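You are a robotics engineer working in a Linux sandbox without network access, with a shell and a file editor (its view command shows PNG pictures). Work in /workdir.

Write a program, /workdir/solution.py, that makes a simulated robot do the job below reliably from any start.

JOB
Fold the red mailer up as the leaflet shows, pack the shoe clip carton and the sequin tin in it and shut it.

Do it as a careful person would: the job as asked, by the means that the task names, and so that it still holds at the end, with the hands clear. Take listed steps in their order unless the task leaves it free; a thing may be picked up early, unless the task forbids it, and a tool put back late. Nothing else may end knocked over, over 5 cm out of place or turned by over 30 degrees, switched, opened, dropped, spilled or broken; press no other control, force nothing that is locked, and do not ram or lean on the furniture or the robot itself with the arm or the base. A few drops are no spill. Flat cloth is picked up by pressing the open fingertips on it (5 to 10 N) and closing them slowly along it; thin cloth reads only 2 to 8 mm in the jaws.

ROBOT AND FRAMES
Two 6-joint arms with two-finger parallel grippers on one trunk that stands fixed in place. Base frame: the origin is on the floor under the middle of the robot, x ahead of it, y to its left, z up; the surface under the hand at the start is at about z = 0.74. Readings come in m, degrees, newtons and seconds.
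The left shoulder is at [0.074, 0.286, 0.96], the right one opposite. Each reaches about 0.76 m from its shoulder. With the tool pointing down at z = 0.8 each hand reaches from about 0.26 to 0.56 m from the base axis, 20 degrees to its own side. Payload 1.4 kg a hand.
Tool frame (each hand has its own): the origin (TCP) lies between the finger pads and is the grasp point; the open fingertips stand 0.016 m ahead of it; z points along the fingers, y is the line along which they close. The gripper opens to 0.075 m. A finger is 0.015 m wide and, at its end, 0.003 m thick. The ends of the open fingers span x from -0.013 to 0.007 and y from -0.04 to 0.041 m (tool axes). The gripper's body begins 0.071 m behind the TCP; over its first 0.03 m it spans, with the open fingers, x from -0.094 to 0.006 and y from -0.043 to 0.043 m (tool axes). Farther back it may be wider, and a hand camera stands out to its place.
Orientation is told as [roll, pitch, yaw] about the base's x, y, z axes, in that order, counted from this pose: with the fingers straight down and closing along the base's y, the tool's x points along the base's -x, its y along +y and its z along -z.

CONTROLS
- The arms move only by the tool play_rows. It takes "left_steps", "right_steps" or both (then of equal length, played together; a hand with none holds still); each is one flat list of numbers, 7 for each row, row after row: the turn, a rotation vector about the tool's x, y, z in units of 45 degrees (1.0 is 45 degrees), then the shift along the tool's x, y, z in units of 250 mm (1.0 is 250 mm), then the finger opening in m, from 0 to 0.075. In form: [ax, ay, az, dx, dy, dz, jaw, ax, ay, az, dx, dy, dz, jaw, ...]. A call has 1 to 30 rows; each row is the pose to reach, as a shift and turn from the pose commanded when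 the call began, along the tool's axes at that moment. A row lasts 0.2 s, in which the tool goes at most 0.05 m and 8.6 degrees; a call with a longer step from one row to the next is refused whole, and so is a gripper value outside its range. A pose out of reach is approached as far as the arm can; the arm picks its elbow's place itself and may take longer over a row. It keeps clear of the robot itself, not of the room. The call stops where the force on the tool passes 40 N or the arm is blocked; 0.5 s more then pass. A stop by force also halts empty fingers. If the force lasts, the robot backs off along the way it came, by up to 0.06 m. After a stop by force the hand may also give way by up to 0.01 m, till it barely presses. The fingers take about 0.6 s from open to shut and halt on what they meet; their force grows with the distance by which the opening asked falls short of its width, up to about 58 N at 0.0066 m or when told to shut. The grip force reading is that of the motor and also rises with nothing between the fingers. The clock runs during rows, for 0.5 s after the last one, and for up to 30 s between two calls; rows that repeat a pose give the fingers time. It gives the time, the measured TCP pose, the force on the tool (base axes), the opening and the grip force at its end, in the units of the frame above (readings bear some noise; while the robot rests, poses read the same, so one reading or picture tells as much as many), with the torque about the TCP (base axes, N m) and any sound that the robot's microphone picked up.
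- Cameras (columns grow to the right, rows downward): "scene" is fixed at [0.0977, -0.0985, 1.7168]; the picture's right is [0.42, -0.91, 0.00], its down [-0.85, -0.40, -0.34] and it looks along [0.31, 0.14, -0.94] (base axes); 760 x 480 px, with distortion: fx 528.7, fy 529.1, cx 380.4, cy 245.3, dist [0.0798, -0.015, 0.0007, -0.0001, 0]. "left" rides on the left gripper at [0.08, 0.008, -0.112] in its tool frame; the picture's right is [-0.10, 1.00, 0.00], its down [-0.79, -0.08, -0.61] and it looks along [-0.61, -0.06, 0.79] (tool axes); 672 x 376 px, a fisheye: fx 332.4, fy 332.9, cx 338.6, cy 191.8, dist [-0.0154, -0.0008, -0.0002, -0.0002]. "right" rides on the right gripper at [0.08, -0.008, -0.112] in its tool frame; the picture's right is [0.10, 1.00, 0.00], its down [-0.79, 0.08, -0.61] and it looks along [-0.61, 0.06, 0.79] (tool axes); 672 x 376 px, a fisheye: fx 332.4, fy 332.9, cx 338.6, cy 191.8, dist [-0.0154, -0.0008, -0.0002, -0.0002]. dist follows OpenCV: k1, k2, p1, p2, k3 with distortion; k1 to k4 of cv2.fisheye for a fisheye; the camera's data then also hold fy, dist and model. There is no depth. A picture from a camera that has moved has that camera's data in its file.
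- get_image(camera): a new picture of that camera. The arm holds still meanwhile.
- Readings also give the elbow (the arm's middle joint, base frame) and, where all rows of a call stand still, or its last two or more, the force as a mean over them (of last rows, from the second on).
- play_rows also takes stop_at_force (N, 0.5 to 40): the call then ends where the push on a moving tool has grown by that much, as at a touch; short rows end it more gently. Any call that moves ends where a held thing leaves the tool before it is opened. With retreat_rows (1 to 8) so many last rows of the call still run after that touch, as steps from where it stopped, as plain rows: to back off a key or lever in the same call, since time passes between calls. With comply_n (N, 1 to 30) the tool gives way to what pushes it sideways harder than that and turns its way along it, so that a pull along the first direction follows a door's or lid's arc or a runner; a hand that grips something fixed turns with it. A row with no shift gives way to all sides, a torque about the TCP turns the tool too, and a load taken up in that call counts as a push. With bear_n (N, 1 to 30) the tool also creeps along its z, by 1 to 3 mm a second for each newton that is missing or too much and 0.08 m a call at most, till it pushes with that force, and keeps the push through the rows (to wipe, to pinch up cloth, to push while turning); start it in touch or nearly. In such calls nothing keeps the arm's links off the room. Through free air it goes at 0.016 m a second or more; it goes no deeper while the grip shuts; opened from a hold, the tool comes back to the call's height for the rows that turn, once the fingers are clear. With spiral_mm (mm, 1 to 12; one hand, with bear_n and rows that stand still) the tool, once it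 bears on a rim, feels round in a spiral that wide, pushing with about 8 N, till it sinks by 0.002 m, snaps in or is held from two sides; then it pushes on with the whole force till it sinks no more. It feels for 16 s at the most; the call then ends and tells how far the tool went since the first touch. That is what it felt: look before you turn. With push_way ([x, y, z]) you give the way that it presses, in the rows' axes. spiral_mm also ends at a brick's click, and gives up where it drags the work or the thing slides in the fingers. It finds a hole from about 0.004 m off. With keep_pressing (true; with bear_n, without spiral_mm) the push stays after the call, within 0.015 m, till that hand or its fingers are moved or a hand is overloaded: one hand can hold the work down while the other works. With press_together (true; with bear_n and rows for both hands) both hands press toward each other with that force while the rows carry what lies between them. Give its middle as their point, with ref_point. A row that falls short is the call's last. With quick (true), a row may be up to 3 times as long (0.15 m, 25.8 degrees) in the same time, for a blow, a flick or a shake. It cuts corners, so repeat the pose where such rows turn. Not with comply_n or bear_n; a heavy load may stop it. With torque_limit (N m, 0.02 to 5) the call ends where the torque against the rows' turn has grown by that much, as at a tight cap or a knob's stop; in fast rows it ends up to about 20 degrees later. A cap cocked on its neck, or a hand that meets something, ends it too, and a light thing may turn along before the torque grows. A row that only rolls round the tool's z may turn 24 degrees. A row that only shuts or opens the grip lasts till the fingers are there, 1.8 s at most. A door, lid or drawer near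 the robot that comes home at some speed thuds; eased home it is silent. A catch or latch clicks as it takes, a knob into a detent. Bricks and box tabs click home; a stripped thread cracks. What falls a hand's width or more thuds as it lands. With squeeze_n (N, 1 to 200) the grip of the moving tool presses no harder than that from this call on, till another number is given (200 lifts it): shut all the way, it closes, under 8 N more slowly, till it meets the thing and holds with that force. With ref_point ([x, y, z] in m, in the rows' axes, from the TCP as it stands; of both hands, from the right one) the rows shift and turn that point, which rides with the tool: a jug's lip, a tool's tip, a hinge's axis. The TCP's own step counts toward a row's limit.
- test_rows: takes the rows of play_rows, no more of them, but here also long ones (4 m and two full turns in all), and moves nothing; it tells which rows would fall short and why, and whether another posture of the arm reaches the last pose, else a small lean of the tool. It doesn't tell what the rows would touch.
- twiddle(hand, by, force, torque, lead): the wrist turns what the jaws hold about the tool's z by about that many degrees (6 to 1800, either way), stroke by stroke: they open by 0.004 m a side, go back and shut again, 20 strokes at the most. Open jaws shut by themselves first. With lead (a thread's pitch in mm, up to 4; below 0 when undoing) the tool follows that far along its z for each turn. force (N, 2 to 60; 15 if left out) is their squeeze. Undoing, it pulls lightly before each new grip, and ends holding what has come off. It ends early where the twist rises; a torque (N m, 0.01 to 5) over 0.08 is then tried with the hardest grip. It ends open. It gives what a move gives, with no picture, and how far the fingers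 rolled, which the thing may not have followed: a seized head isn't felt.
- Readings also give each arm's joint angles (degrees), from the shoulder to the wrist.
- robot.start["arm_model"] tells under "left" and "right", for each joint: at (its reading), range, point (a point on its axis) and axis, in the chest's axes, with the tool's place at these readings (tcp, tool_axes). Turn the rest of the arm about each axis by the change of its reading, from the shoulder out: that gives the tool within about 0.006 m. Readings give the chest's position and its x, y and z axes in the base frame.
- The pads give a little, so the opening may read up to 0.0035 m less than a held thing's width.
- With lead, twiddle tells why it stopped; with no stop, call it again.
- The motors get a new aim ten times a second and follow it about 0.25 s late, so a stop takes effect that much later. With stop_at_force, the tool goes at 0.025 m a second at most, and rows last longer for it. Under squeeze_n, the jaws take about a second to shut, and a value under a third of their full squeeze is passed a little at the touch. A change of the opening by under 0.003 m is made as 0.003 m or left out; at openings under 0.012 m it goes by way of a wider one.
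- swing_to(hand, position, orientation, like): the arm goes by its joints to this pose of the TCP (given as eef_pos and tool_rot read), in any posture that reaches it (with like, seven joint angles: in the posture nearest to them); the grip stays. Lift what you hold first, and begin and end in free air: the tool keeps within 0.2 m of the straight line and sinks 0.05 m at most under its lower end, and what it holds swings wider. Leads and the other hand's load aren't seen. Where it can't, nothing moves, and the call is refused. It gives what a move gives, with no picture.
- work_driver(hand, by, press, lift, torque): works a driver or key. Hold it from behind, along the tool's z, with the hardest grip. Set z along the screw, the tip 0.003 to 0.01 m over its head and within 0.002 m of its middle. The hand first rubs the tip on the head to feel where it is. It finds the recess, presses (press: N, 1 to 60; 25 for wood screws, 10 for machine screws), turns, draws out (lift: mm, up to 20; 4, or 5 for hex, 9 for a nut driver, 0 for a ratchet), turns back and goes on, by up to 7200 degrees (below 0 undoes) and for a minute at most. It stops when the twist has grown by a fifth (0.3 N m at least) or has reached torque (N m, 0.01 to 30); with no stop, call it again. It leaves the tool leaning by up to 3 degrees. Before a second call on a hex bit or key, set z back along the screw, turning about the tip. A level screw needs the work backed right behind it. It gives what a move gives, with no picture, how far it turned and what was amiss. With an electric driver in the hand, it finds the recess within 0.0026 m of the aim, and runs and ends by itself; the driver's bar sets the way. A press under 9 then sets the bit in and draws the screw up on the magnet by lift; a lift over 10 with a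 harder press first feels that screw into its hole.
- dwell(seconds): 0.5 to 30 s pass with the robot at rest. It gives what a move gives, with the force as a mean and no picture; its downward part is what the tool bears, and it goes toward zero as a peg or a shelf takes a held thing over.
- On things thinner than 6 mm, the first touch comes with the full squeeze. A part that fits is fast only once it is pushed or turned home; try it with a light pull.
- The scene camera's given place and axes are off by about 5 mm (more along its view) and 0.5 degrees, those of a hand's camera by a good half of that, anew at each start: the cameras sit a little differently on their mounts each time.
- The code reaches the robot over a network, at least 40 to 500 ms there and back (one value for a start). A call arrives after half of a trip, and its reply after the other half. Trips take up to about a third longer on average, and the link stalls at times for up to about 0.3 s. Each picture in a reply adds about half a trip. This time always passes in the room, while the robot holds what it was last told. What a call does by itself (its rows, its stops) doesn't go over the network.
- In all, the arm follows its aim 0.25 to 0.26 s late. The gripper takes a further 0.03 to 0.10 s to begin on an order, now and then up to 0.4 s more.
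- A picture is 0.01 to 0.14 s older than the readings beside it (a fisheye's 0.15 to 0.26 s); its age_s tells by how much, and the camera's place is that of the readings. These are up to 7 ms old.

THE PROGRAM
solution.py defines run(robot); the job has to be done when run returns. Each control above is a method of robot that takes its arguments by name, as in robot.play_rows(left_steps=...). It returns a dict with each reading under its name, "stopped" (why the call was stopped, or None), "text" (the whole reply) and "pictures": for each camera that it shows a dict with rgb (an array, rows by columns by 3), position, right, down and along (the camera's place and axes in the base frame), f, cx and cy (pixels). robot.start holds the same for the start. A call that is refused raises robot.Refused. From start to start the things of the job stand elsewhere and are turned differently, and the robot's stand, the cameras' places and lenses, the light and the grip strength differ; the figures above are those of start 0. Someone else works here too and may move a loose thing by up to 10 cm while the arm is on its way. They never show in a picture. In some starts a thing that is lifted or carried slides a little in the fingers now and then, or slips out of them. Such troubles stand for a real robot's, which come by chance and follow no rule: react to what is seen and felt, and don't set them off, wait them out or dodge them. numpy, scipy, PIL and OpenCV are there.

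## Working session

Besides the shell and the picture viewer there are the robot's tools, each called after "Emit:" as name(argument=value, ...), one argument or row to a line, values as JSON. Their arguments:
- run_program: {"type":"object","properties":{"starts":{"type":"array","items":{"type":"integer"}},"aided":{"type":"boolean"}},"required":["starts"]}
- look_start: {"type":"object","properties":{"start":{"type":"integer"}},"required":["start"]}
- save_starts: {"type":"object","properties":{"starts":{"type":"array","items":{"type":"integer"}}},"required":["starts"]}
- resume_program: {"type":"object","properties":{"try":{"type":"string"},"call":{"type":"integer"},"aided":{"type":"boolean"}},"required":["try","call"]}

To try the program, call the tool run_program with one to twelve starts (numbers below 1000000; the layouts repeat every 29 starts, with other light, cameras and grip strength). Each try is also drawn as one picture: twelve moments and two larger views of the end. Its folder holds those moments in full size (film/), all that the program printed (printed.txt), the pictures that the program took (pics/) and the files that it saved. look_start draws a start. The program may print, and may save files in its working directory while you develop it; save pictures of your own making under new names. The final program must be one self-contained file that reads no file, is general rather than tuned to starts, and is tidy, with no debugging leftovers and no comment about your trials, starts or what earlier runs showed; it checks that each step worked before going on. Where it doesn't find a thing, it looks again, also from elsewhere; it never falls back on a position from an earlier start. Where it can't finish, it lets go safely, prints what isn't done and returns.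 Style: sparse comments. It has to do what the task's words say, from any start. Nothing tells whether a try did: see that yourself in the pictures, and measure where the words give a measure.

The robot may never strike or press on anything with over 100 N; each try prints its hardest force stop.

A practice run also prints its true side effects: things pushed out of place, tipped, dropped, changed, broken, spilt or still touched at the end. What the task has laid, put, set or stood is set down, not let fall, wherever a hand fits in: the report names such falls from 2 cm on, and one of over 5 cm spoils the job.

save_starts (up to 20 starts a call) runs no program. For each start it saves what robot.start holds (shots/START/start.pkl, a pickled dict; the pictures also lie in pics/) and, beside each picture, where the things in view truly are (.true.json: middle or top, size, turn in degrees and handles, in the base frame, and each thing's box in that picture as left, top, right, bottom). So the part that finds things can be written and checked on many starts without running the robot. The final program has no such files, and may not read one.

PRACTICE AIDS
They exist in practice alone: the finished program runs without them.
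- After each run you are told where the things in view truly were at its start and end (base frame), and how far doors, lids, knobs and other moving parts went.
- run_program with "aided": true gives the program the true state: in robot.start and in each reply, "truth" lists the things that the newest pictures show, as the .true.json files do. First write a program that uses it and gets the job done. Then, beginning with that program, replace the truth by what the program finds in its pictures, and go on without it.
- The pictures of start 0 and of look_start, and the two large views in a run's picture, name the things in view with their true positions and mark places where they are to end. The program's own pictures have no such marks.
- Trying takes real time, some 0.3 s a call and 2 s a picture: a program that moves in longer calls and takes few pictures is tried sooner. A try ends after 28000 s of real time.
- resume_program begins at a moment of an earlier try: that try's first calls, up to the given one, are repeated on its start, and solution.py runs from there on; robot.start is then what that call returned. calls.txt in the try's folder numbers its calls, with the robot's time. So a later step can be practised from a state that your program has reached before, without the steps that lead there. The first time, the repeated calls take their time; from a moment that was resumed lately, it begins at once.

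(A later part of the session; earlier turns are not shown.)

```bash
cd /workdir; cat src/a_core.py
```

```text
import cv2
import numpy as np
from scipy.ndimage import map_coordinates
from scipy.spatial.transform import Rotation

# Millimetres, newtons and degrees throughout; only joint vectors are in radians.
X, Y, Z = np.eye(3)
TABLE = 740.0
DOWN = np.diag([-1.0, 1.0, -1.0])
TIP = np.array([0.0, 0.0, 16.0])
OPEN = 75.0
JOINTS = [0, 1, 3, 4, 5, 6]
STIFFNESS = np.array([80e3, 80e3, 80e3, 10e3, 10e3, 10e3])
LAG = np.array([0, 0, 0, 0.4, 0.4, 0.4])
PLAY = np.radians([0.16, 0.12, 0, 0, 0.1, 0.04])
SAG = np.radians([0, 0.07, 0, 0.33, 0.2, 0]) * 14e-3
MOUNT = {'left': ([80.1, 7.8, -127.6], [-28.45, -31.37, 91.77]),
         'right': ([79.9, -7.8, -127.6], [-30.57, -27.72, 81.09])}


class Failed(Exception):
    pass


def spin(axis, angle):
    x, y, z = axis
    c, s = np.cos(angle), np.sin(angle)
    k = 1 - c
    return np.array([[c + x * x * k, x * y * k - z * s, x * z * k + y * s],
                     [x * y * k + z * s, c + y * y * k, y * z * k - x * s],
                     [x * z * k - y * s, y * z * k + x * s, c + z * z * k]])


def rot(axis, degrees):
    return spin(axis, np.radians(degrees))


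def exp(degrees):
    angle = np.linalg.norm(degrees)
    return rot(np.asarray(degrees) / angle, angle) if angle > 1e-10 else np.eye(3)


def log(R):
    w = np.array([R[2, 1] - R[1, 2], R[0, 2] - R[2, 0], R[1, 0] - R[0, 1]]) / 2
    s, c = np.linalg.norm(w), (np.trace(R) - 1) / 2
    if c < -0.9:
        return Rotation.from_matrix(R).as_rotvec(degrees=True)
    return np.degrees(w * np.arctan2(s, c) / s if s > 1e-12 else w)


def wrap(degrees):
    return (degrees + 180) % 360 - 180


def stance(yaw=0.0, lean=0.0, toward=0.0):
    """Tool axes: fingers down, turned by yaw, the wrist leaning toward a bearing."""
    a = np.radians(toward)
    return rot([-np.sin(a), np.cos(a), 0], lean) @ rot(Z, yaw) @ DOWN


def aimed(way, across):
    """Tool axes: fingers along way, closing as nearly as may be along across."""
    y = across - (across @ way) * way
    y /= np.linalg.norm(y)
    return np.c_[np.cross(y, way), y, way]


class Arm:
    """Kinematics of the fingertips.

    errors: joint offsets (6), shift (3) and tilt (2) of the stand, camera mount (6), local rest (6).
    """

    def __init__(self, start, name):
        model = start['arm_model'][name]
        chest = np.array(start['chest position'])
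        self.name, self.side = name, 1 if name == 'left' else -1
        self.zero = np.radians(model['at'])[JOINTS]
        self.limits = np.radians(model['range'])[JOINTS]
        self.points = (np.array(model['point'])[JOINTS] + chest) * 1e3
        axes = np.array(model['axis'])[JOINTS]
        self.axes = axes / np.linalg.norm(axes, axis=1)[:, None]
        self.tool = Rotation.from_matrix(np.array(model['tool_axes']).T).as_matrix()
        self.tip = (np.array(model['tcp']) + chest) * 1e3 + self.tool @ TIP
        self.errors = np.zeros(23)
        self.slack = np.radians([0.4, 1.5, 1.0, 0.8, 0.8, 0.7])
        self.lead = np.zeros(6)
        self.load = np.zeros(6)
        self.read(start)
        self.sent = self.q.copy()
        self.adrift = True
        self.aim = self.pose()
        self.jaw = min(self.width, OPEN)

    def read(self, reply):
        n = self.name
        R = Rotation.from_euler('xyz', reply[n + '_tool_rot'], degrees=True).as_matrix() @ DOWN
        p = np.array(reply[n + '_eef_pos']) * 1e3 + R @ TIP
        self.q = self.inverse(p, R, np.radians(reply[n + '_joint angles'])[JOINTS])[0]
        self.width = reply[n + '_width'] * 1e3
        self.force, self.grip = np.array(reply[n + '_ft_force']), reply[n + '_grasp_force']

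    def forward(self, q):
        R, t = np.eye(3), np.zeros(3)
        axes, points = np.empty((6, 3)), np.empty((6, 3))
        for i in range(6):
            axes[i], points[i] = R @ self.axes[i], R @ self.points[i] + t
            R = R @ spin(self.axes[i], q[i] - self.zero[i])
            t = points[i] - R @ self.points[i]
        return R @ self.tip + t, R @ self.tool, axes, points

    def torques(self, q, load):
        p, _, axes, points = self.forward(q)
        return np.cross(axes, p - points) @ load[:3] + axes @ load[3:]

    def lacking(self):
        """The push that would take the fingertips the rest of the way to their aim."""
        J = np.array([self.torques(self.q, np.r_[e, 0, 0, 0]) for e in np.eye(3)])
        return np.linalg.solve(J / STIFFNESS @ J.T, self.aim[0] - self.pose()[0])

    def inverse(self, p, R, q, margin=-0.05, offset=0.0):
        low, high = self.limits[:, 0] + margin, self.limits[:, 1] - margin
        for _ in range(40):
            at, turn, axes, points = self.forward(q + offset)
            miss = np.r_[p - at, 100 * np.radians(log(R @ turn.T))]
            if miss @ miss < 1e-4:
                break
            J = np.vstack([np.cross(axes, at - points).T, 100 * axes.T])
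            pull = J.T @ miss
            J[:, ((q <= low) & (pull < 0)) | ((q >= high) & (pull > 0))] = 0
            step = np.linalg.solve(J.T @ J + 10 * np.eye(6), J.T @ miss)
            if np.abs(step).max() < 1e-5:
                break
            q = np.clip(q + step * min(1, 0.4 / np.abs(step).max()), low, high)
        return q, np.linalg.norm(miss)

    def offset(self, q, errors):
        p, R, axes, points = self.forward(q)
        return np.radians(errors[:6]) - SAG * np.cross(axes, p - 130 * R[:, 2] - points)[:, 2]

    def pose(self, q=None, errors=None):
        """Where the fingertips truly are."""
        q = self.q - PLAY * self.lead if q is None else q
        e = self.errors if errors is None else errors
        p, R = self.forward(q + self.offset(q, e))[:2]
        tilt = exp([e[9], e[10], 0])
        return self.points[0] + tilt @ (p - self.points[0]) + e[6:9] + e[17:20], exp(e[20:]) @ tilt @ R

    def solve(self, p, R, q):
        e = self.errors
        tilt = exp([e[9], e[10], 0])
        p = self.points[0] + tilt.T @ (p - self.points[0] - e[6:9] - e[17:20])
        return self.inverse(p, tilt.T @ exp(e[20:]).T @ R, q, 0.045, self.offset(q, e))

    def camera(self, p, R, errors):
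        place, turn = MOUNT[self.name]
        return p + R @ (place + errors[11:14]), R @ exp(errors[14:17]) @ exp(turn)


class To:
    """A waypoint of the fingertips; what is left out stays. load is a push, or a push and a moment."""

    def __init__(self, p=None, R=None, jaw=None, load=None, step=None):
        self.p, self.R, self.jaw, self.step = p, R, jaw, step
        self.load = None if load is None else np.r_[load, np.zeros(6)][:6]


class Rig:
    def __init__(self, robot):
        self.robot = robot
        self.left, self.right = self.arms = [Arm(robot.start, n) for n in ('left', 'right')]
        self.heard = ''

    def note(self, reply):
        for arm in self.arms:
            arm.read(reply)
        self.heard += ' '.join(line for line in reply['text'].split('\n')
                               if not line.startswith(('clock', 'left_', 'right_', 'chest', 'left joints', 'right joints')))
        return reply

    def wait(self, seconds=0.5):
        self.note(self.robot.dwell(seconds=seconds))

    def anchor(self, arm):
        """Make the commanded pose known again, in free air."""
        q = arm.q
        p, R = arm.forward(q)[:2]
        self.note(self.robot.swing_to(
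            hand=arm.name, position=((p - R @ TIP) / 1e3).tolist(),
            orientation=Rotation.from_matrix(R @ DOWN).as_euler('xyz', degrees=True).tolist()))
        arm.sent, arm.adrift = q, False
        arm.lead, arm.load, arm.aim = np.zeros(6), np.zeros(6), arm.pose()

    def sample(self, paths, step):
        last = {arm: (*arm.aim, arm.jaw, arm.load) for arm in paths}
        rows = {arm: [] for arm in paths}
        for i in range(max(map(len, paths.values()))):
            goal, count = {}, 1
            for arm, path in paths.items():
                w = path[i] if i < len(path) else To()
                goal[arm] = [old if new is None else new
                             for old, new in zip(last[arm], (w.p, w.R, w.jaw, w.load))]
                pace = w.step or step
                far = np.linalg.norm(goal[arm][0] - last[arm][0]) / pace
                turn = np.linalg.norm(log(last[arm][1].T @ goal[arm][1])) / min(7, pace / 2)
                count = max(count, int(np.ceil(max(far, turn) - 0.05)))
            for arm in paths:
                (p, R, _, load), (p1, R1, jaw, load1) = last[arm], goal[arm]
                w = log(R.T @ R1)
                rows[arm] += [(p + (p1 - p) * f, R @ exp(w * f), jaw, load + (load1 - load) * f)
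                              for f in np.arange(1, count + 1) / count]
            last = goal
        return rows

    def move(self, paths, step=30.0, hold=0, **options):
        """Play the waypoints, leading each joint by its friction's dead band."""
        rows = self.sample(paths, step)
        wanted, plan = {}, {arm: [] for arm in paths}
        for arm in paths:
            q, wanted[arm], arm.miss = arm.q, [], 0
            for p, R, _, _ in rows[arm]:
                q, miss = arm.solve(p, R, q)
                arm.miss = max(arm.miss, miss)
                wanted[arm].append(q)
        at = {arm: arm.solve(*arm.aim, arm.q)[0] if arm.load.any() else arm.q for arm in paths}
        begin = dict(at)
        jaw = {arm: arm.jaw for arm in paths}
        push = {arm: arm.torques(arm.q, arm.load) / STIFFNESS for arm in paths}
        for k in range(len(rows[arm])):
            reverse = False
            for arm in paths:
                change = wanted[arm][k] - at[arm]
                lead = np.where(np.abs(change) > 0.002, np.sign(change), arm.lead)
                reverse |= bool(np.any((lead != arm.lead)[:3] & (np.abs(change)[:3] > 0.005)))
                arm.lead = lead
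            if reverse and step < 15:
                for arm in paths:
                    plan[arm].append((at[arm] + arm.lead * arm.slack + push[arm], jaw[arm]))
            for arm in paths:
                q = wanted[arm][k]
                ahead = LAG * (wanted[arm][min(k + 1, len(rows[arm]) - 1)] - q)
                at[arm] = np.where(np.abs(q - at[arm]) > 0.002, q, at[arm])
                jaw[arm], push[arm] = rows[arm][k][2], arm.torques(q, rows[arm][k][3]) / STIFFNESS
                plan[arm].append((at[arm] + arm.lead * (arm.slack + PLAY) + push[arm] + ahead, jaw[arm]))
        for arm in paths:
            plan[arm] += plan[arm][-1:] * hold
            p, R, arm.jaw, arm.load = rows[arm][-1]
            arm.aim, arm.travel = (p, R), wanted[arm][-1] - begin[arm]
        return self.play(plan, options)

    def play(self, plan, options):
        poses = {arm: [(arm.sent, arm.jaw)] for arm in plan}
        for k in range(len(next(iter(plan.values())))):
            parts = 1
            for arm in plan:
                (p, R), (p1, R1) = (arm.forward(q)[:2] for q in (poses[arm][-1][0], plan[arm][k][0]))
                parts = max(parts, np.linalg.norm(p1 - p - (R1 - R) @ TIP) / 46, np.linalg.norm(log(R.T @ R1)) / 8)
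            parts = int(np.ceil(parts))
            for arm in plan:
                q, (q1, jaw) = poses[arm][-1][0], plan[arm][k]
                q1 = np.clip(q1, arm.limits[:, 0] + 0.005, arm.limits[:, 1] - 0.005)
                poses[arm] += [(q + (q1 - q) * (i + 1) / parts, jaw) for i in range(parts)]
        for first in range(1, len(poses[arm]), 30):
            steps = {}
            for arm in plan:
                p0, R0 = arm.forward(arm.sent)[:2]
                steps[arm.name + '_steps'] = flat = []
                for arm.sent, jaw in poses[arm][first:first + 30]:
                    p, R = arm.forward(arm.sent)[:2]
                    flat += np.r_[log(R0.T @ R) / 45, R0.T @ (p - p0 - (R - R0) @ TIP) / 250, jaw / 1e3].tolist()
            reply = self.note(self.robot.play_rows(**steps, **options))
            short = [arm for arm in plan if reply['stopped'] or arm.name + ' hand out of reach' in reply['text']]
            for arm in short:
                arm.sent, arm.aim, arm.adrift = arm.q.copy(), arm.pose(), True
                arm.lead, arm.load = np.zeros(6), np.zeros(6)
            if short:
                return False
        return True

    def learn(self, arm):
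        """After a move through free air: adapt the dead bands to what was left over."""
        sure = (np.abs(arm.travel) > 0.03) & (np.sign(arm.travel) == arm.lead)
        seen = np.clip((arm.sent - arm.q) * arm.lead, 0.002, 0.045)
        arm.slack = np.where(sure, arm.slack + 0.3 * (seen - arm.slack), arm.slack)
```

```bash
cd /workdir; cat src/b_vis.py
```

```text
CARD = 2.7


class Panel:
    """One flat part of the blank: u runs toward the lid, v to the left."""

    def __init__(self, name, parent, pivot, outward, outline, cuts):
        self.name, self.parent = name, parent
        self.pivot = np.array([*pivot, 0.0])
        self.axis = np.cross([*outward, 0.0], Z)
        self.outline = np.array([[*p, 0.0] for p in outline])
        ends = np.roll(self.outline, -1, 0)
        along = ends - self.outline
        self.normals = np.cross(along, Z) / np.linalg.norm(along, axis=1)[:, None]
        self.normals *= np.sign(((self.outline - self.outline.mean(0)) * self.normals).sum(1))[:, None]
        points, normals, cut = [], [], []
        for a, d, n, kind in zip(self.outline, along, self.normals, cuts):
            count = int(np.linalg.norm(d) / 4) if kind != '-' else 0
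            points += [a + d * (i + 0.5) / count for i in range(count)]
            normals += [n] * count
            cut += [kind == 'c'] * count
        self.rim, self.rim_normals = np.reshape(points, (-1, 3)), np.reshape(normals, (-1, 3))
        self.cut = np.array(cut, bool)


def make_panels():
    def both(half):
        return half + [(u, -v) for u, v in half[::-1]]

    panels = [
        Panel('base', None, (0, 0), (1, 0), both([(-51.5, 88.2), (51.5, 88.2)]), 'ffff'),
        Panel('front', 'base', (-51.5, 0), (-1, 0), both([(-110, 11), (-110, 85), (-51.5, 85)]), 'cfffc-'),
        Panel('back', 'base', (51.5, 0), (1, 0), both([(51.5, 85), (110.2, 85)]), 'ffff'),
        Panel('lid', 'back', (110.2, 0), (1, 0), both([(110.2, 77.2), (210, 77.2)]), 'fff-'),
        Panel('tuck', 'lid', (210, 0), (1, 0), both([(210, 72.4), (245, 72.1), (257, 65.3), (263, 52)]), 'ccccccc-')]
    for s, side in (1, 'left '), (-1, 'right '):
        def add(name, parent, v, outline, cuts):
            parent = parent if parent in ('base', 'front', 'back', 'lid') else side + parent
            panels.append(Panel(side + name, parent, (0, s * v), (0, s), [(u, s * w) for u, w in outline], cuts))

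        ear = [(54.5, 85), (55.8, 132.2), (92, 132.2), (106.7, 108), (108.2, 85)]
        add('front ear', 'front', 85, [(-u, v) for u, v in ear], 'cccc-')
        add('back ear', 'back', 85, ear, 'cccc-')
        add('outer', 'base', 88.2, [(-52.4, 88.2), (-52.4, 147.3), (52.4, 147.3), (52.4, 88.2)], 'cfc-')
        add('top', 'outer', 147.3, [(-48, 147.3), (-48, 154.1), (48, 154.1), (48, 147.3)], 'cfc-')
        add('inner', 'top', 154.1, [(-47.8, 154.1), (-45.8, 211.4), (-11, 211.4), (11, 211.4), (45.8, 211.4),
                                    (47.8, 154.1)], 'cc-cc-')
        add('wing', 'lid', 77.2, [(113, 77.2), (114, 82), (124, 101), (138, 116.8), (160, 126.5), (186, 126.5),
                                  (203, 77.2)], '-ccccc-')
    return {panel.name: panel for panel in panels}


PANELS = make_panels()
CREASES = list(PANELS)[1:]


def unfold(place, angles):
    """The pose (R, t) of every panel, for the base's place (x, y, yaw) and the creases' angles."""
    poses = {'base': (rot(Z, place[2]), np.array([place[0], place[1], TABLE + CARD / 2]))}
    for name, angle in zip(CREASES, angles):
        panel = PANELS[name]
        R, t = poses[panel.parent]
        turned = R @ rot(panel.axis, angle)
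        poses[name] = turned, t + (R - turned) @ panel.pivot
    return poses


def hand_hulls(p, R, jaw, side):
    """Convex parts of a hand, as corner points."""
    def block(xs, ys, zs):
        return [(x, y, z) for x in xs for y in ys for z in zs]

    parts = [block((-94, 6), (-43, 43), (-75, -96)), block((-73, -15), (-29, 29), (-96, -200)),
             block((64, 98), (8 * side - 16, 8 * side + 16), (-122, -156)) + block((0,), (-10, 10), (-125, -145))]
    for s in (-1, 1):
        y = s * jaw / 2
        parts.append(block((-5, 6), (y, y + 3 * s), (0,)) + block((-50, 6), (y, y + 11 * s), (-40,))
                     + block((-80, 6), (y, y + 22 * s), (-65, -75)))
    return [p + np.array(part) @ R.T for part in parts]


class View:
    APEX = np.array([[6.0, -39.6, -0.2], [6.0, 39.6, -0.2]])

    def __init__(self, picture, arm=None):
        self.data, self.arm, self.rgb = picture, arm, picture['rgb']
        if arm:
            self.q, self.width = arm.q - PLAY * arm.lead, arm.width
        self.given = np.array(picture['position']) * 1e3, Rotation.from_matrix(
            np.array([picture['right'], picture['down'], picture['along']]).T).as_matrix()
        image = self.rgb.astype(np.float32) + 6
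        self.redness = np.clip(3 * (0.72 - image[..., 1] / image[..., 0]), 0, 1)
        self.light = np.log(image[..., 0])

    def camera(self, errors):
        if self.arm:
            return self.arm.camera(*self.arm.pose(self.q, errors), errors)
        return self.given[0] + errors[:3], exp(errors[3:]) @ self.given[1]

    def lens(self, q):
        d = self.data
        k = d['dist']
        if d['model'] == 'fisheye':
            r = np.hypot(q[..., 0], q[..., 1]) + 1e-12
            t = np.arctan2(r, q[..., 2])
            t2 = t * t
            s = t * (1 + t2 * (k[0] + t2 * (k[1] + t2 * (k[2] + t2 * k[3])))) / r
            x, y = q[..., 0] * s, q[..., 1] * s
        else:
            z = np.maximum(q[..., 2], 1.0)
            a, b = q[..., 0] / z, q[..., 1] / z
            r2 = np.minimum(a * a + b * b, 2.0)
            s = 1 + r2 * (k[0] + r2 * (k[1] + r2 * k[4]))
            x = a * s + 2 * k[2] * a * b + k[3] * (r2 + 2 * a * a)
            y = b * s + k[2] * (r2 + 2 * b * b) + 2 * k[3] * a * b
        return np.stack([d['f'] * x + d['cx'], d['fy'] * y + d['cy']], -1)

    def project(self, points):
        return self.lens((points - self.c) @ self.C)

    def apexes(self, errors):
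        c, C = self.arm.camera(np.zeros(3), np.eye(3), errors)
        return self.lens((self.APEX - c) @ C)

    def fingertips(self):
        """Pixels of the two open fingertips, or None."""
        if not self.arm or self.width < OPEN - 1:
            return None
        found = []
        for x, y in np.round(self.apexes(np.zeros(23))).astype(int):
            patch = cv2.resize(self.rgb[y - 28:y + 32, x - 28:x + 28].max(2).astype(np.float32),
                               None, fx=4, fy=4, interpolation=cv2.INTER_CUBIC)
            dark, light = np.percentile(patch[-40:], 8), np.percentile(patch[:60], 25)
            labels = cv2.connectedComponents((patch < (dark + light) / 2).astype(np.uint8))[1]
            ys, xs = np.nonzero(labels == np.bincount(labels[-1], minlength=2)[1:].argmax() + 1)
            if light - dark < 40 or not len(ys):
                return None
            span = xs[ys == ys.min() + 8]
            if ys.min() < 4 or not 0 < len(span) < 50:
                return None
            found.append([x - 28.5 + (span.mean() + 0.5) / 4, y - 28.5 + ys.min() / 4])
        return np.array(found)

    def screen(self, arms):
        """Mark the pixels that the robot's own parts cover."""
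        self.covered = np.zeros(self.light.shape, np.uint8)
        ball = np.array([(x, y, z) for x in (-30, 30) for y in (-30, 30) for z in (-30, 30)])
        for arm in arms:
            p, R = arm.pose()
            hulls = hand_hulls(p, R, arm.width, arm.side)
            joints = arm.forward(arm.q)[3]
            if arm is self.arm:
                hulls = hulls[:1] + hulls[3:]
            else:
                hulls += [np.r_[a + ball, b + ball] for a, b in zip(joints[1:5], joints[2:])]
            for hull in hulls:
                hull = ((hull[:, None] + hull) / 2).reshape(-1, 3)
                hull = hull[(hull - self.c) @ self.C[:, 2] > 10]
                if len(hull):
                    cv2.fillConvexPoly(self.covered, cv2.convexHull(self.project(hull).astype(np.int32)), 1)
        self.covered = cv2.dilate(self.covered, np.ones((9, 9), np.uint8)).astype(np.float32)

    def edges(self, poses, names):
        """The visible edge points of the red faces, with their pixels and outward pixel normals."""
        P, N, T, owner, cut = [], [], [], [], []
        for name in names:
            panel, (R, t) = PANELS[name], poses[name]
            facing = (self.c - t - R @ panel.outline.mean(0)) @ R[:, 2]
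            if abs(facing) < 8:
                continue
            P.append((panel.rim + np.sign(facing) * CARD / 2 * Z) @ R.T + t)
            N.append(panel.rim_normals @ R.T)
            T.append(np.cross(R[:, 2], N[-1]))
            owner += [list(PANELS).index(name)] * len(panel.rim)
            cut.append(panel.cut)
        if not P:
            return None
        P, N, T, cut, owner = *map(np.concatenate, (P, N, T, cut)), np.array(owner)
        uv = self.project(P)
        n = (self.project(P + T) - uv)[:, ::-1] * [1, -1]
        n /= np.linalg.norm(n, axis=1)[:, None] + 1e-9
        n *= np.sign(((self.project(P + N) - uv) * n).sum(1))[:, None]
        ray = P - self.c
        far = np.linalg.norm(ray, axis=1)
        across = np.cross(T, ray / far[:, None])
        across *= np.sign((across * N).sum(1))[:, None]
        hidden = self.depth(P - across, poses) < far - 3
        backed = np.isfinite(self.depth(P + 2.5 * across, poses))
        pale = cut & (-(N * ray).sum(1) / far * CARD * self.data['f'] / far > 1.5)
        pixel = np.clip(uv.round().astype(int), 0, np.array(self.light.shape[::-1]) - 1)
        ok = ~hidden & (np.abs(pixel - uv).max(1) < 1) & (self.covered[pixel[:, 1], pixel[:, 0]] == 0)
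        ok &= ray @ self.C[:, 2] > 0
        return P[ok], uv[ok], n[ok], owner[ok], (pale | ~backed)[ok]

    def depth(self, points, poses):
        """How far the rays through these points run till they meet the mailer."""
        rays = points - self.c
        rays /= np.linalg.norm(rays, axis=1)[:, None]
        nearest = np.full(len(rays), np.inf)
        for name, panel in PANELS.items():
            R, t = poses[name]
            eye, ways = (self.c - t) @ R, rays @ R
            far = (np.sign(eye[2]) * CARD / 2 - eye[2]) / (ways[:, 2] + 1e-12)
            spot = eye + far[:, None] * ways
            inside = (spot @ panel.normals.T < (panel.outline * panel.normals).sum(1) + 0.3).all(1) & (far > 0)
            nearest = np.where(inside, np.minimum(nearest, far), nearest)
        return nearest

    def contrast(self, uv, n, clear, s):
        """How much each place along the normals looks like the edge of a red face."""
        def sample(image, shift):
            at = uv[:, None] + (s + shift)[..., None] * n[:, None]
            return map_coordinates(image, at[..., ::-1].transpose(2, 0, 1), order=1, cval=np.nan)

        inside, outside = sample(self.redness, -1.2), sample(self.redness, 1.2)
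        step = np.abs(sample(self.light, -1.2) - sample(self.light, 1.2))
        score = np.maximum(inside - outside, 0) + ~clear[:, None] * np.minimum(1.5 * step, 0.6) * inside * outside
        return np.nan_to_num(score * (sample(self.covered, 0) == 0))


class Belief:
    """One Kalman filter for the arms' and cameras' errors, the mailer's place and its creases."""
    SCENE, PLACE, ANGLES = slice(46, 52), slice(52, 55), slice(55, 55 + len(CREASES))
    LOCAL = np.array([0.7, 0.7, 0.5, 0.14, 0.14, 0.14])

    def __init__(self, arms):
        self.arms = arms
        spread = np.r_[0.5, 1.2, 0.7, 4, 2.5, 2.5, 20, 15, 15, 0.7, 1, 3, 3, 3, 0.35, 0.35, 0.35, self.LOCAL]
        self.P = np.diag(np.r_[spread, spread, 5, 5, 7, 0.5, 0.5, 0.5, 10, 10, 3, np.full(len(CREASES), 0.3)] ** 2)
        self.x = np.zeros(len(self.P))
        for arm in arms:
            part = self.part(arm)
            arm.errors = self.x[part]
            H = self.slopes(lambda e: arm.pose(np.radians([25, 35, 90, 55, 85, 0]), e)[0], arm.errors)
            gain = self.P[part, part] @ H.T
            self.P[part, part] -= gain @ np.linalg.solve(H @ gain + 8 ** 2 * np.eye(3), gain.T)
        self.place, self.angles = self.x[self.PLACE], self.x[self.ANGLES]

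    def part(self, arm):
        return slice(0, 23) if arm is self.arms[0] else slice(23, 46) if arm else self.SCENE

    @staticmethod
    def slopes(function, x):
        zero = function(x)
        return np.array([(function(x + d) - zero) * 100 for d in np.eye(len(x)) / 100]).T

    def reset(self, index, value, spread):
        self.P[index, :] = self.P[:, index] = 0
        index = np.arange(len(self.x))[index]
        self.x[index], self.P[index, index] = value, np.square(spread)

    def sensitivity(self, view, poses, P, uv, n, owner):
        """How far each edge pixel moves along its normal with each number of the state."""
        g = np.array([((view.project(P + d) - uv) * n).sum(1) * 10 for d in np.eye(3) / 10]).T
        part = self.part(view.arm)

        def camera(e):
            c, C = view.camera(e)
            return np.r_[c, np.radians(log(C @ view.C.T))]

        H = np.zeros((len(P), len(self.x)))
        H[:, part] = -np.c_[g, np.cross(P - view.c, g)] @ self.slopes(camera, self.x[part])
        H[:, self.PLACE] = np.c_[g[:, :2], np.radians(np.cross(P - poses['base'][1], g)[:, 2])]
        for i, name in enumerate(PANELS):
            own = owner == i
            while name != 'base' and own.any():
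                panel, (R, t) = PANELS[name], poses[name]
                lever = np.cross(P[own] - t - R @ panel.pivot, g[own]) @ (R @ panel.axis)
                H[own, self.ANGLES.start + CREASES.index(name)] = np.radians(lever)
                name = panel.parent
        return H

    def update(self, view):
        """Fit the state to a picture. Returns, for each panel, its matched and its expected edge points."""
        part = self.part(view.arm)
        if view.arm:
            self.reset(slice(part.stop - 6, part.stop), 0, self.LOCAL)
        prior, firm = self.x.copy(), np.linalg.inv(self.P)
        base, pull = firm.copy(), np.zeros(len(prior))
        tips = view.fingertips()
        if tips is not None:
            H = np.zeros((4, len(prior)))
            H[:, part] = self.slopes(lambda e: view.apexes(e).ravel(), prior[part])
            base += H.T @ H
            pull = H.T @ (tips - view.apexes(prior[part])).ravel()
        view.c, view.C = view.camera(self.x[part])
        view.screen(self.arms)
        for share in 1, 1, 0.6, 0.4, 0.25, 0.15, 0.08, 0.04, 0, 0:
            poses = unfold(self.place, self.angles)
            P, uv, n, owner, clear = view.edges(poses, PANELS)
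            if len(P) < 10:
                self.x[:] = prior
                return np.zeros((2, len(PANELS)))
            H = self.sensitivity(view, poses, P, uv, n, owner)
            width = np.minimum(2.5 * np.sqrt(((H @ self.P) * H).sum(1)), 45) * share + 3
            s = np.arange(-width.max() - 1, width.max() + 1.1, 0.5)
            score = view.contrast(uv, n, clear, s)
            k = (score * (1 - 0.4 * np.abs(s) / width[:, None]) * (np.abs(s) < width[:, None])).argmax(1)
            k, i = np.clip(k, 1, len(s) - 2), np.arange(len(k))
            a, b, c = score[i, k - 1], score[i, k], score[i, k + 1]
            d = s[k] + 0.5 * np.clip(0.5 * (a - c) / (a - 2 * b + c - 1e-9), -1, 1)
            trust = (b > 0.2) * np.where(clear, 1, 0.3) / 1.5 ** 2
            change, scale = np.zeros(len(prior)), width / 4
            for _ in range(6):
                w = trust / (1 + ((d - H @ change) / scale) ** 2) / np.maximum(1, scale / 2)
                info = base + H.T @ (H * w[:, None])
                change = np.linalg.solve(info, H.T @ (w * d) + pull - base @ (self.x - prior))
            self.x += change
            view.c, view.C = view.camera(self.x[part])
        self.P = np.linalg.inv(info)
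        good = (trust > 0) & (np.abs(d - H @ change) < 1.5)
        view.fit = uv, good, clear
        return np.array([np.bincount(owner[clear & m], minlength=len(PANELS)) for m in (good, clear)])
```

```bash
cd /workdir; cat src/x_dev.py; cat w/e26.py
```

```text
import pickle, os, sys, time, copy
np.set_printoptions(precision=1, suppress=True, linewidth=220)
def ab(n): return ''.join(w[0] for w in n.split()) if ' ' in n else n[:2]
TRUE={n:'red mailer '+(n+' wall' if n in('front','back') or n.endswith(('outer','inner')) else n.replace('top','wall top').replace('wing','lid wing').replace('tuck','tuck flap')) for n in CREASES}
class Spy:
    def __init__(s,robot):
        s._r=robot; s.start=robot.start; s.Refused=robot.Refused; s.truth={}; s.fresh=[]; s.n=0; s.clock=0; s.take(robot.start); s.shots=[]
    def take(s,r):
        s.clock=r.get('clock',s.clock)
        if 'truth' in r:
            for t in r['truth']: s.truth[t['name']]=t
            s.fresh=[t['name'] for t in r['truth']]
        return r
    def __getattr__(s,k):
        def f(**a):
            s.n+=1; return s.take(getattr(s._r,k)(**a))
        return f
    def place(s):
        m=s.truth['red mailer']; return np.array([m['centre'][0]*1e3,m['centre'][1]*1e3,m['yaw']+90])
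    def now(s): return np.array([s.truth[TRUE[n]]['now'] if TRUE[n] in s.truth else 0 for n in CREASES])
    def angles(s):
        if 'red mailer' not in s.truth: return ''
        m=s.truth['red mailer']; z=m['centre'][2]*1e3-741
        return ' '.join('%s%s%.0f'%(ab(n),'=' if TRUE[n] in s.fresh else '~',a) for n,a in zip(CREASES,s.now()) if abs(a)>1.5)+' box(%.0f %.0f %.0f)'%tuple(s.place())+(' z%.0f t%s'%(z,m.get('tilt')) if z>1.5 or m.get('tilt') else '')
class Dev(Rig):
    def __init__(g,robot):
        g.resumed=robot.start['clock']>0
        if g.resumed: g.restore(Spy(robot))
        else: Rig.__init__(g,Spy(robot)); g.b=Belief(g.arms); g.L,g.R=g.arms
    def save(g):
        pickle.dump(dict(arms=[a.__dict__ for a in g.arms],x=g.b.x,P=g.b.P,truth=g.robot.truth,n=g.robot.n,clock=g.robot.clock),open('state_%d.pkl'%g.robot.n,'wb'))
    def restore(g,spy):
        import base64; s=pickle.loads(base64.b64decode(STATE)); g.robot=spy; spy.n=s['n']; spy.truth={**s['truth'],**spy.truth}; g.heard=''
        g.left,g.right=g.L,g.R=g.arms=[Arm.__new__(Arm) for _ in 'lr']
        for a,d in zip(g.arms,s['arms']): a.__dict__.update(d)
        g.b=Belief(g.arms); g.b.x[:]=s['x']; g.b.P=s['P']
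        if abs(s['clock']-spy.clock)>2: print('CLOCK',s['clock'],spy.clock)
    def P(g,u,v,z): return np.r_[g.b.place[:2],TABLE]+rot(Z,g.b.place[2])@[u,v,z]
    def O(g,*a): return rot(Z,g.b.place[2])@stance(*a)
    def F(g,*f): return rot(Z,g.b.place[2])@np.array(f,float)
    def local(g,p): return rot(Z,-g.b.place[2])@(p-g.P(0,0,0))
    def look(g,arm=None,fit=True):
        name=arm.name if arm else 'scene'; v=View(g.robot.get_image(camera=name)['pictures'][name],arm)
        g.robot.shots.append(dict(n=g.robot.n,name=name,x=g.b.x.copy(),P=g.b.P.copy(),arms=[(a.q,a.lead,a.width) for a in g.arms],truth=copy.deepcopy(g.robot.truth),fresh=g.robot.fresh,now=g.robot.now()))
        pickle.dump(g.robot.shots,open('shots.pkl','wb'))
        if fit: return g.b.update(v).sum(1)
    def cheat(g,moved=2):
        g.b.reset(g.b.ANGLES,g.robot.now(),1); g.b.P[g.b.PLACE,g.b.PLACE]+=np.diag([moved,moved,moved/2])**2
    def show(g,tag,*arms):
        t='#%d %s'%(g.robot.n,tag)
        for a in arms: t+=' |%s%s e%s'%(a.name[0],g.local(a.aim[0]).round().astype(int),(g.local(a.pose()[0])-g.local(a.aim[0])).round().astype(int))+(' MISS%.0f'%a.miss if getattr(a,'miss',0)>1 else '')
        print(t,'|',g.robot.angles(),g.heard[:150]); g.heard=''; g.save()
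    def setup(g):
        g.b.reset(g.b.PLACE,g.robot.place(),[5,5,1.5]); P,O=g.P,g.O
        for a in g.arms: g.anchor(a)
        for u,v,z,yaw,lean,tw in((20,130,120,0,10,90),(60,120,90,30,35,110),(-20,110,60,-30,45,80),(-40,135,70,-85,5,90),(40,130,50,-10,25,170)):
            g.move({a:[To(P(u,a.side*v,z+10),O(a.side*yaw,lean,a.side*tw),OPEN),To(P(u,a.side*v,z),step=5)] for a in g.arms},hold=2)
            for a in g.arms: g.learn(a); g.look(a)
        g.show('setup %s'%g.b.place)
    def pry(g,pin,bearing,yaw,phi,w,N=18,jaw=None):
        e=g.F(np.cos(np.radians(bearing)),np.sin(np.radians(bearing)),0); T=rot(np.cross(e,Z),phi); d=w/2*T@e; f=-N*Z
        return To(g.P(*pin,2.7)+d,T@g.O(yaw,0,0),jaw,np.r_[f,np.cross(-d,f)*(0.2 if phi<0 else 1)])
    def strain(g,a):
        J=np.array([a.torques(a.q,np.r_[e,0,0,0]) for e in np.eye(3)]).T
        d=(a.sent-a.q-a.lead*a.slack); w=1/(a.slack*STIFFNESS+50)
        return rot(Z,-g.b.place[2])@np.linalg.lstsq(J*w[:,None],d*STIFFNESS*w,rcond=None)[0]
    def prise(g,a,pin,bearing,yaw,phi,N=16,sq=8):
        roll=lambda phi,w,**k:g.pry(pin,bearing,yaw,phi,w,N=np.interp(phi,[15,40],[N,10]),**k); w=roll(-2,75)
        g.move({a:[To(w.p+40*Z,w.R,75),To(w.p+8*Z,step=8),To(w.p,step=4),w]},hold=1)
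        g.move({a:[roll(-2,71,jaw=0)]},hold=5,squeeze_n=sq); g.show('sq w%.1f g%.1f'%(a.width,a.grip),a)
        for f in np.arange(phi%12 or 12,phi+1,12):
            g.move({a:[roll(f,a.width)]},8); g.show('r%d w%.1f g%.1f'%(f,a.width,a.grip),a)
        g.move({a:[To(jaw=75),To(load=0*Z),To(a.aim[0]-40*a.aim[1][:,2],step=15)]},squeeze_n=200); g.show('off',a)
    def onto(g,name,point,R,ang,crease,force=0,side=-1,jaw=0,extra=0*Z,gap=0):
        poses=unfold(g.b.place,ang); Rp,t=poses[name]; pan=PANELS[name]; n=side*Rp[:,2]; p=Rp@np.r_[point,side*CARD/2]+t
        f=np.linspace(0,1,60)[:,None,None]; pts=[]
        for h in hand_hulls(p,R,jaw,1)[3:]: pts+=[(h[:4]*(1-f)+h[4:8]*f).reshape(-1,3)]
        l=(np.concatenate(pts)-t)@Rp; ins=(l@pan.normals.T<(pan.outline*pan.normals).sum(1)).all(1)
        d=(CARD/2-side*l[ins,2]).max() if ins.any() else 0
        Rc,tc=poses[crease]; c=PANELS[crease]; way=np.cross(Rc@c.axis,p-tc-Rc@c.pivot); way/=np.linalg.norm(way)
        return To(p+n*(d+gap),R,jaw,-side*force*way+g.F(*extra))
    def sweep(g,a,shape,stops,step=10,limit=3,gain=.7,tag='',extra=0*Z,also=()):
        for t0,t1 in zip(stops,stops[1:]):
            path=[]
            for t in np.linspace(t0,t1,int(abs(t1-t0)//8)+2)[1:]:
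                w,T=shape(t); w.load[:3]+=T@extra; path.append(w)
            g.move({a:path},step)
            extra=np.clip(extra+gain*T.T@a.lacking(),-limit,limit); g.show('%s%d x%s F%s'%(tag,t1,extra,T.T@g.F(*g.strain(a))),a,*also)
        return extra
    def hold(g,u,v,R,N,h=30,jaw=0): return [To(g.P(u,v,h),R,jaw),To(g.P(u,v,10),step=8),To(g.P(u,v,3),step=4),To(load=-N*Z/2),To(load=-N*Z)]
def ang(base=None,**k):
    a=np.zeros(16) if base is None else np.array(base,float)
    for n,v in k.items(): a[[ab(c) for c in CREASES].index(n)]=v
    return a
def run(robot):
    g=Dev(robot); L,R=g.arms; P,O=g.P,g.O
    def back(K,M):
        K=np.array(K,float)
        def shape(t):
            _,r,v,lean,tw,roll,jaw,tilt=[np.interp(t,K[:,0],k) for k in K.T]; T=rot(Z,g.b.place[2])@rot(Y,-t)
            Rt=aimed(O(0,lean,tw)[:,2],(rot(Z,g.b.place[2])@rot(Y,-roll))[:,2])
            p=P(51.5,v,1.35)+T@[r,0,-1.35 if jaw else -6]; p[2]=max(p[2],TABLE+3.3)
            return To(p+jaw/2*Rt[:,1],Rt,jaw,M(t)/r*T@[-np.tan(np.radians(tilt)),0,1]),T
        return shape
    lift=back([(0,100,-62,70,-122,0,75,0),(20,102,-60,72,-115,20,75,0),(45,104,-58,72,-102,45,75,0),(70,104,-58,70,-92,70,75,0),(90,104,-58,67,-90,88,75,0),(130,104,-55,62,-90,110,75,10)],lambda t:np.interp(t,[0,12,30,70],[0,380,380,270]))
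    w=lift(0)[0]; out=w.p-62*np.r_[w.R[:2,2],0]
    g.move({R:[To(out+40*Z,w.R,75),To(out+Z,step=8)]},hold=1); g.show('rod',R)
    roll=lambda phi,w,**k:g.pry((36.5,95),0,-90,phi,w,N=20,**k); w2=roll(-2,75)
    g.move({L:[To(w2.p+40*Z,w2.R,75),To(w2.p+8*Z,step=8),To(w2.p,step=4),w2]},hold=1)
    g.move({L:[roll(-2,71,jaw=0)]},hold=5,squeeze_n=13); g.show('sq w%.1f g%.1f'%(L.width,L.grip),L)
    g.move({L:[roll(5,L.width)]},6); g.show('r w%.1f g%.1f'%(L.width,L.grip),L)
    g.move({R:[To(w.p+Z)]},14,hold=1); g.show('under w%.1f'%L.width,R)
    g.move({L:[To(jaw=75),To(load=0*Z),To(L.aim[0]+40*Z,step=15)]},squeeze_n=200); g.show('off',L); 
    H=O(-110,50,120)
    g.move({L:[To(P(-24,56,45),H,0)]+g.hold(-24,56,H,16)},hold=1); g.show('held',L)
    g.sweep(R,lift,[0,15,35,60,85,105,122],limit=1.5,also=[L])
    def slack(shape,t):
        w=shape(t)[0]; w.load*=0; return w
    g.move({R:[slack(lift,t) for t in(108,92,76,56)]},16); g.show('rest',R)
    g.move({R:[To(R.aim[0]-85*R.aim[1][:,2])]})
    def push(t):
        T=rot(Z,g.b.place[2])@rot(Y,-t); tilt=np.interp(t,[80,120,160],[0,20,12])
        return To(P(51.5,np.interp(t,[42,70],[-60,-35]),1.35)+T@[100,0,-7],O(np.interp(t,[42,90],[-12,8]),np.interp(t,[70,160],[68,52]),np.interp(t,[42,90],[-102,-82])),0,260*np.clip((t-64)/58,0,1)/100*T@[-np.tan(np.radians(tilt)),0,1]),T
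    w=slack(push,42); H=O(-90,38,90)
    g.move({R:[To(R.aim[0]-[0,20,0],jaw=0),To(w.p-85*w.R[:,2],w.R)],L:[To(load=0*Z),To(L.aim[0]+[0,0,12],step=10),To(P(0,190,50),H,75)]+g.hold(0,190,H,18,jaw=75)},hold=1); g.show('out',R,L)
    g.move({R:[w]},16); g.show('in f%s'%L.force,R)
    g.sweep(R,push,[42,75,100,120,135,150,162],limit=1.2,also=[L]); g.look(None,0); print(L.force)
    g.move({R:[slack(push,t) for t in(150,135,120,105,90,75)]},16); g.show('rest',R)
    g.move({R:[To(R.aim[0]-110*R.aim[1][:,2]),To(P(0,-190,130),O(0,35,-100),75)],L:[To(load=0*Z),To(L.aim[0]+12*Z,step=10),To(P(0,190,130),O(0,35,100),75)]},hold=1); g.show('out',R,L); g.look(None,0); g.look(L,0); g.look(R,0); g.show('end')
```

```bash
cd /workdir; cat w/des.py w/off.py w/d6.py; ls runs/033_start9 runs/033_start9/pics; cat runs/033_start9/printed.txt | cut -c1-260
```

```text
exec(open('w/off.py').read())
st,(L,R),_=start(27)
def frames(a,q):
    p,Rt,ax,pt=a.forward(q); s=a.side; fw=s*ax[4]
    F=[(p,Rt*[1,s,1]),(pt[5],np.c_[fw,np.cross(-Rt[:,2],fw)*s,-Rt[:,2]]),(pt[3],np.c_[fw,ax[3]*s,np.cross(fw,ax[3])])]
    d=pt[3]-pt[2]; d/=np.linalg.norm(d); F.append((pt[2],np.c_[d,ax[3]*s,np.cross(d,ax[3])]))
    return F
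C0=[('fing',0,1,[4,1,-3],[0,12,-70],4),('slope',0,1,[-2,1,-4],[-68,10,-62],4),('rackA',0,2,[-4,34,-86],[-84,34,-86],10),('rackB',0,0,[-3,-33,-86],[-3,33,-86],10),('rackC',0,0,[-84,-33,-86],[-84,33,-86],10),
('motor',0,0,[-44,0,-115],[-44,0,-170],29),('cam',0,0,[82,2,-137],[82,10,-137],16),('stalk',0,0,[0,0,-132],[70,6,-132],9),
('l5',1,0,[1,5,35],[42,6,31],34),('l4',2,0,[79,-2,-85],[78,0,-55],26),('l4b',2,0,[5,-11,-5],[-20,22,20],38),('l4c',2,0,[0,0,0],[63,10,-15],18),('fore',3,0,[17,-30,45],[230,10,15],30)]
def caps(a,q,jaw):
    F=frames(a,q); o=[]
    for n,f,k,p0,p1,r in C0:
        for s in((1,-1) if k else (1,)):
            o.append((n,*[F[f][0]+F[f][1]@(np.multiply(p,[1,s,1])+Y*jaw/2*s*(k==1)) for p in(p0,p1)],r))
    return [x[0] for x in o],*[np.array([x[i] for x in o]) for i in(1,2,3)]
def seg(a,b,c,d):
    u,v,w=b-a,d-c,a-c; A_=(u*u).sum(-1)+1e-6;B_=(u*v).sum(-1);C_=(v*v).sum(-1)+1e-6;D_=(u*w).sum(-1);E_=(v*w).sum(-1)
    s=np.clip((B_*E_-C_*D_)/(A_*C_-B_*B_+1e-3),0,1); t=np.clip((B_*s+E_)/C_,0,1); s=np.clip((B_*t-D_)/A_,0,1)
    return np.linalg.norm(w+s[...,None]*u-t[...,None]*v,axis=-1)
def gap(c1,c2):
    n,a,b,r=c1; m,c,d,s=c2; D=seg(a[:,None],b[:,None],c[None],d[None])-r[:,None]-s; k=D.argmin()
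    return D.min(),n[k//len(m)]+'/'+m[k%len(m)]
Q0=np.radians([30,40,90,40,80,0])
def ik(a,place,uvz,s,q=Q0):
    B=rot(Z,place[2]); Rt=B@(stance(*s) if len(np.shape(s))==1 else s); p=np.r_[place[:2],TABLE]+B@np.array(uvz,float)
    q,m=a.inverse(p,Rt,q,.02)
    return q,(np.degrees(np.minimum(q-a.limits[:,0],a.limits[:,1]-q).min()) if m<1 else -m),p,Rt
def cloud(p,Rt,jaw,side):
    o=[]
    for k,h in enumerate(hand_hulls(p,Rt,jaw,side)):
        if k==2: hs=[h[:8],h[8:]]
        elif k>2: hs=[h[:8],h[4:]]
        else: hs=[h]
        for h in hs:
            f=np.linspace(0,1,7)[:,None,None,None]; i,j=np.triu_indices(len(h),1)
            o.append((h[i]*f[:,0]+h[j]*(1-f[:,0])).reshape(-1,3))
    return np.concatenate(o)
def angles(**k):
    a=np.zeros(16)
    for n,v in k.items():
        for i,c in enumerate(CREASES):
            w=c.split(); ab=''.join(x[0] for x in w)
            if n in(c,ab) and (len(w)>1 or n==c) or (len(w)>1 and n==w[-1]): a[i]=v
    return a
def touch(pts,place,ang):
    out={}
    for n,(Rp,t) in unfold(place,ang).items():
        P=PANELS[n]; l=(pts-t)@Rp; e=np.maximum((l@P.normals.T-(P.outline*P.normals).sum(1)).max(1),0)
        out[n]=(np.hypot(e,np.maximum(np.abs(l[:,2])-CARD/2,0))).min()
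    out['table']=pts[:,2].min()-TABLE
    return out
def near(pts,place,ang,lim=15): return {k:round(float(v)) for k,v in touch(pts,place,ang).items() if v<lim}
def body(a,q):
    nm,A,B,r=caps(a,q,0); pts=np.r_[A[:-1],B]; rr=np.r_[r[:-1],r]
    return (pts[:,0]-rr-np.where(np.abs(pts[:,1])<140,188,174)).min()
def aimed(d,n):
    z=np.array(d,float)/np.linalg.norm(d); y=n-(n@z)*z; y/=np.linalg.norm(y); return np.c_[np.cross(y,z),y,z]
def nmax(a,q): return np.radians(18)/np.abs(a.torques(q,np.r_[0,0,-1.,0,0,0])/STIFFNESS).max()
import json,glob,pickle,os,sys,time
for f in('src/a_core.py','src/b_vis.py','w/place.py'): exec(open(f).read().split("if __name__")[0])
np.set_printoptions(precision=1,suppress=True,linewidth=200)
def start(s):
    st=pickle.load(open(f'shots/{s%29}/start.pkl','rb')); return st,[Arm(st,n) for n in('left','right')],true_place(json.load(open(f'shots/{s%29}/pics/000_scene.true.json'))['things'])[0]
def picture(f):
    d=json.load(open(f[:-3]+'json')); d['rgb']=cv2.imread(f)[...,::-1]; return d
def draw(v,k=1.5):
    im=cv2.resize(v.rgb[...,::-1],None,fx=k,fy=k); m=cv2.resize(v.covered,None,fx=k,fy=k)>0; im[m,0]=im[m,0]//2+60
    if hasattr(v,'fit'):
        for p,g,c in zip(*v.fit): cv2.circle(im,tuple(((p+.5)*k-.5).round().astype(int)),1,((0,255,0) if c else (255,255,0)) if g else ((255,0,0) if c else (80,80,80)),-1)
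    return im
exec(open('w/des.py').read())
pl=(400,0,0); out=[]
for yaw in range(-150,91,15):
  for lean in(25,35,42,50):
    for tw in(70,85,100,115,130):
      q,m,p,Rt=ik(L,pl,(-20,52,3),(yaw,lean,tw))
      if m<8 or body(L,q)<8 or nmax(L,q)<20: continue
      q2=q+L.torques(q,np.r_[0,0,-20.,0,0,0])/STIFFNESS
      if np.degrees(np.minimum(q2-L.limits[:,0],L.limits[:,1]-q2).min())<5: continue
      c=cloud(p,Rt,0,1); up=c[np.linalg.norm(c-p,axis=1)>25]
      if up[:,2].min()-TABLE<6: continue
      best=0
      for b in range(95,161,5):
        t=touch(c,pl,angles(back=b)); 
        if min(t[k] for k in('lid','tuck','left wing','left back ear','back'))<8: break
        best=b
      out.append((best,yaw,lean,tw,round(m),round(body(L,q)),round(up[:,2].min()-TABLE),round(nmax(L,q))))
for o in sorted(out,key=lambda o:-o[0])[:10]: print(o)
for s,uv in(((-90,50,90),(0,142,3)),((-90,40,90),(0,160,3)),((75,30,75),(0,142,3)),((80,35,80),(0,140,3))):
    q,m,p,Rt=ik(L,pl,uv,s); c=cloud(p,Rt,75,1); print(s,round(m),round(body(L,q)),round(nmax(L,q)),[near(c,pl,angles(back=b),25) for b in(120,160)])
runs/033_start9:
calls.txt
film
film.png
pics
printed.txt
shots.pkl
solution.py
state_22.pkl
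state_24.pkl
state_25.pkl
state_26.pkl
state_27.pkl
state_28.pkl
state_29.pkl
state_30.pkl
state_31.pkl
state_32.pkl
state_33.pkl
state_34.pkl
state_35.pkl
state_37.pkl
state_38.pkl
state_39.pkl
state_40.pkl
state_41.pkl
state_42.pkl
state_43.pkl
state_44.pkl
state_46.pkl
state_47.pkl
state_50.pkl

runs/033_start9/pics:
028_right.json
028_right.png
061_scene.json
061_scene.png
065_scene.json
065_scene.png
066_left.json
066_left.png
067_right.json
067_right.png
#22 rod |r[ 127 -101   40] e[-2  0 -2] |  box(388 22 3) 
#24 sq w70.4 g9.2 |l[72 95  1] e[-2 -1 -5] |  box(388 22 3) 
#25 r w69.8 g13.6 |l[72 95  6] e[-2 -1 -4] | ba=10 lbe=4 box(388 22 3) 
#26 under w69.4 |r[158 -51  40] e[-2 -1 -2] | ba=10 lfe=2 lbe=4 lo=2 box(388 22 3) z3 t2 
#27 off |l[72 95 46] e[ 0  2 -3] | lfe=2 lo=2 box(387 22 3) z8 t3 
#28 held |l[-24  56   3] e[-5 -3 -4] | ba=10 rw=8 box(388 23 3) 
#29 15 x[0.7 0.2 0.5] F[0.4 0.1 3. ] |r[147 -46  61] e[-6 -1 -9] |l[-24  56   3] e[-4 -3 -4] | ba=16 lfe=2 lo=2 rw=13 box(388 22 3) z3 t2 
#30 35 x[ 1.5 -0.2  1. ] F[0.9 0.3 2.9] |r[118 -43  88] e[-6  1 -8] |l[-24  56   3] e[-4 -3 -4] | ba=34 lfe=3 lo=4 rw=18 box(389 22 4) z5 t3 
#31 60 x[1.5 0.3 0.4] F[-0.1  0.7  2.5] |r[ 72 -49 107] e[-3  0  0] |l[-24  56   3] e[-5 -2 -5] | ba=62 li=5 rw=10 box(388 22 3) 
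#32 85 x[ 1.1  0.3 -0.5] F[0.2 0.9 1.5] |r[ 25 -56 108] e[-6  2  2] |l[-24  56   3] e[-5 -2 -5] | ba=87 li=5 rw=6 box(388 22 3) 
#33 105 x[ 1.1 -0.  -1. ] F[0.3 0.5 1.2] |r[-11 -58  99] e[-5  1 -1] |l[-24  56   3] e[-5 -2 -5] | ba=107 li=5 rw=6 box(388 22 3) 
#34 122 x[ 0.8  0.2 -1.2] F[-0.2  0.7  1.6] |r[-39 -60  82] e[-3  0 -1] |l[-24  56   3] e[-5 -2 -5] | ba=122 li=5 rw=6 box(388 22 3) 
#35 rest |r[ 80 -48 105] e[-3 -1 -3] | ba=62 rw=6 box(388 22 3) 
#37 out |r[ 114 -137   95] e[-2  1  0] |l[  0 190   3] e[-5  3 -1] | ba~58 rw=6 box(387 22 3) 
#38 in f[ 0.8  1.5 21.5] |r[130 -60  63] e[-1 -4  2] | ba=60 rw=6 box(388 22 3) z2 t1 
#39 75 x[-1.   1.2  0.1] F[-2.7  3.   1.6] |r[ 84 -35  96] e[ 7 -9  5] |l[  0 190   3] e[-5  3 -1] | ba=71 lo=3 lt=4 rw=12 box(388 23 3) z17 t8 
#40 100 x[ 0.4  0.1 -0.5] F[-0.1 -0.3  1.5] |r[ 41 -35 101] e[ -4   1 -10] |l[  0 190   3] e[-5  3 -1] | ba=104 rw=3 box(388 22 3) 
#41 120 x[ 1.2 -0.1 -1.2] F[-0.1  0.1  1.3] |r[  8 -35  91] e[-4 -2 -8] |l[  0 190   3] e[-5  3 -1] | ba=124 li=3 rw=3 box(388 22 3) 
#42 135 x[ 1.2 -0.1 -1.2] F[0.  0.4 1.3] |r[-14 -35  77] e[-2 -1 -2] |l[  0 190   3] e[-5  3 -1] | ba=135 li=5 rw=3 box(388 22 3) 
#43 150 x[1.1 1.1 0.3] F[0.8 1.2 4. ] |r[-32 -35  57] e[ 6 -1  6] |l[  0 190   3] e[-5  3 -1] | ba=139 li=13 lbe=-4 rbe=-4 rw=3 box(388 22 3) 
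#44 162 x[0.8 0.1 0.2] F[ 0.7 -0.7  3.2] |r[-41 -35  39] e[-2  4  3] |l[  0 190   3] e[-5  3 -1] | ba=141 li=39 lbe=-9 rbe=-9 rw=3 box(387 22 3) 
[-0.5  1.4 22.7]
#46 rest |r[ 84 -35  96] e[ 2 -2 10] | ba=81 li=18 rw=3 box(387 22 3) 
#47 out |r[   0 -190  130] e[-2 -2 -1] |l[  0 190 130] e[-1  0 -2] | ba~81 li~18 rw=3 box(388 22 3) 
#50 end | ba~81 li~18 rw=3 box(388 22 3) 
```

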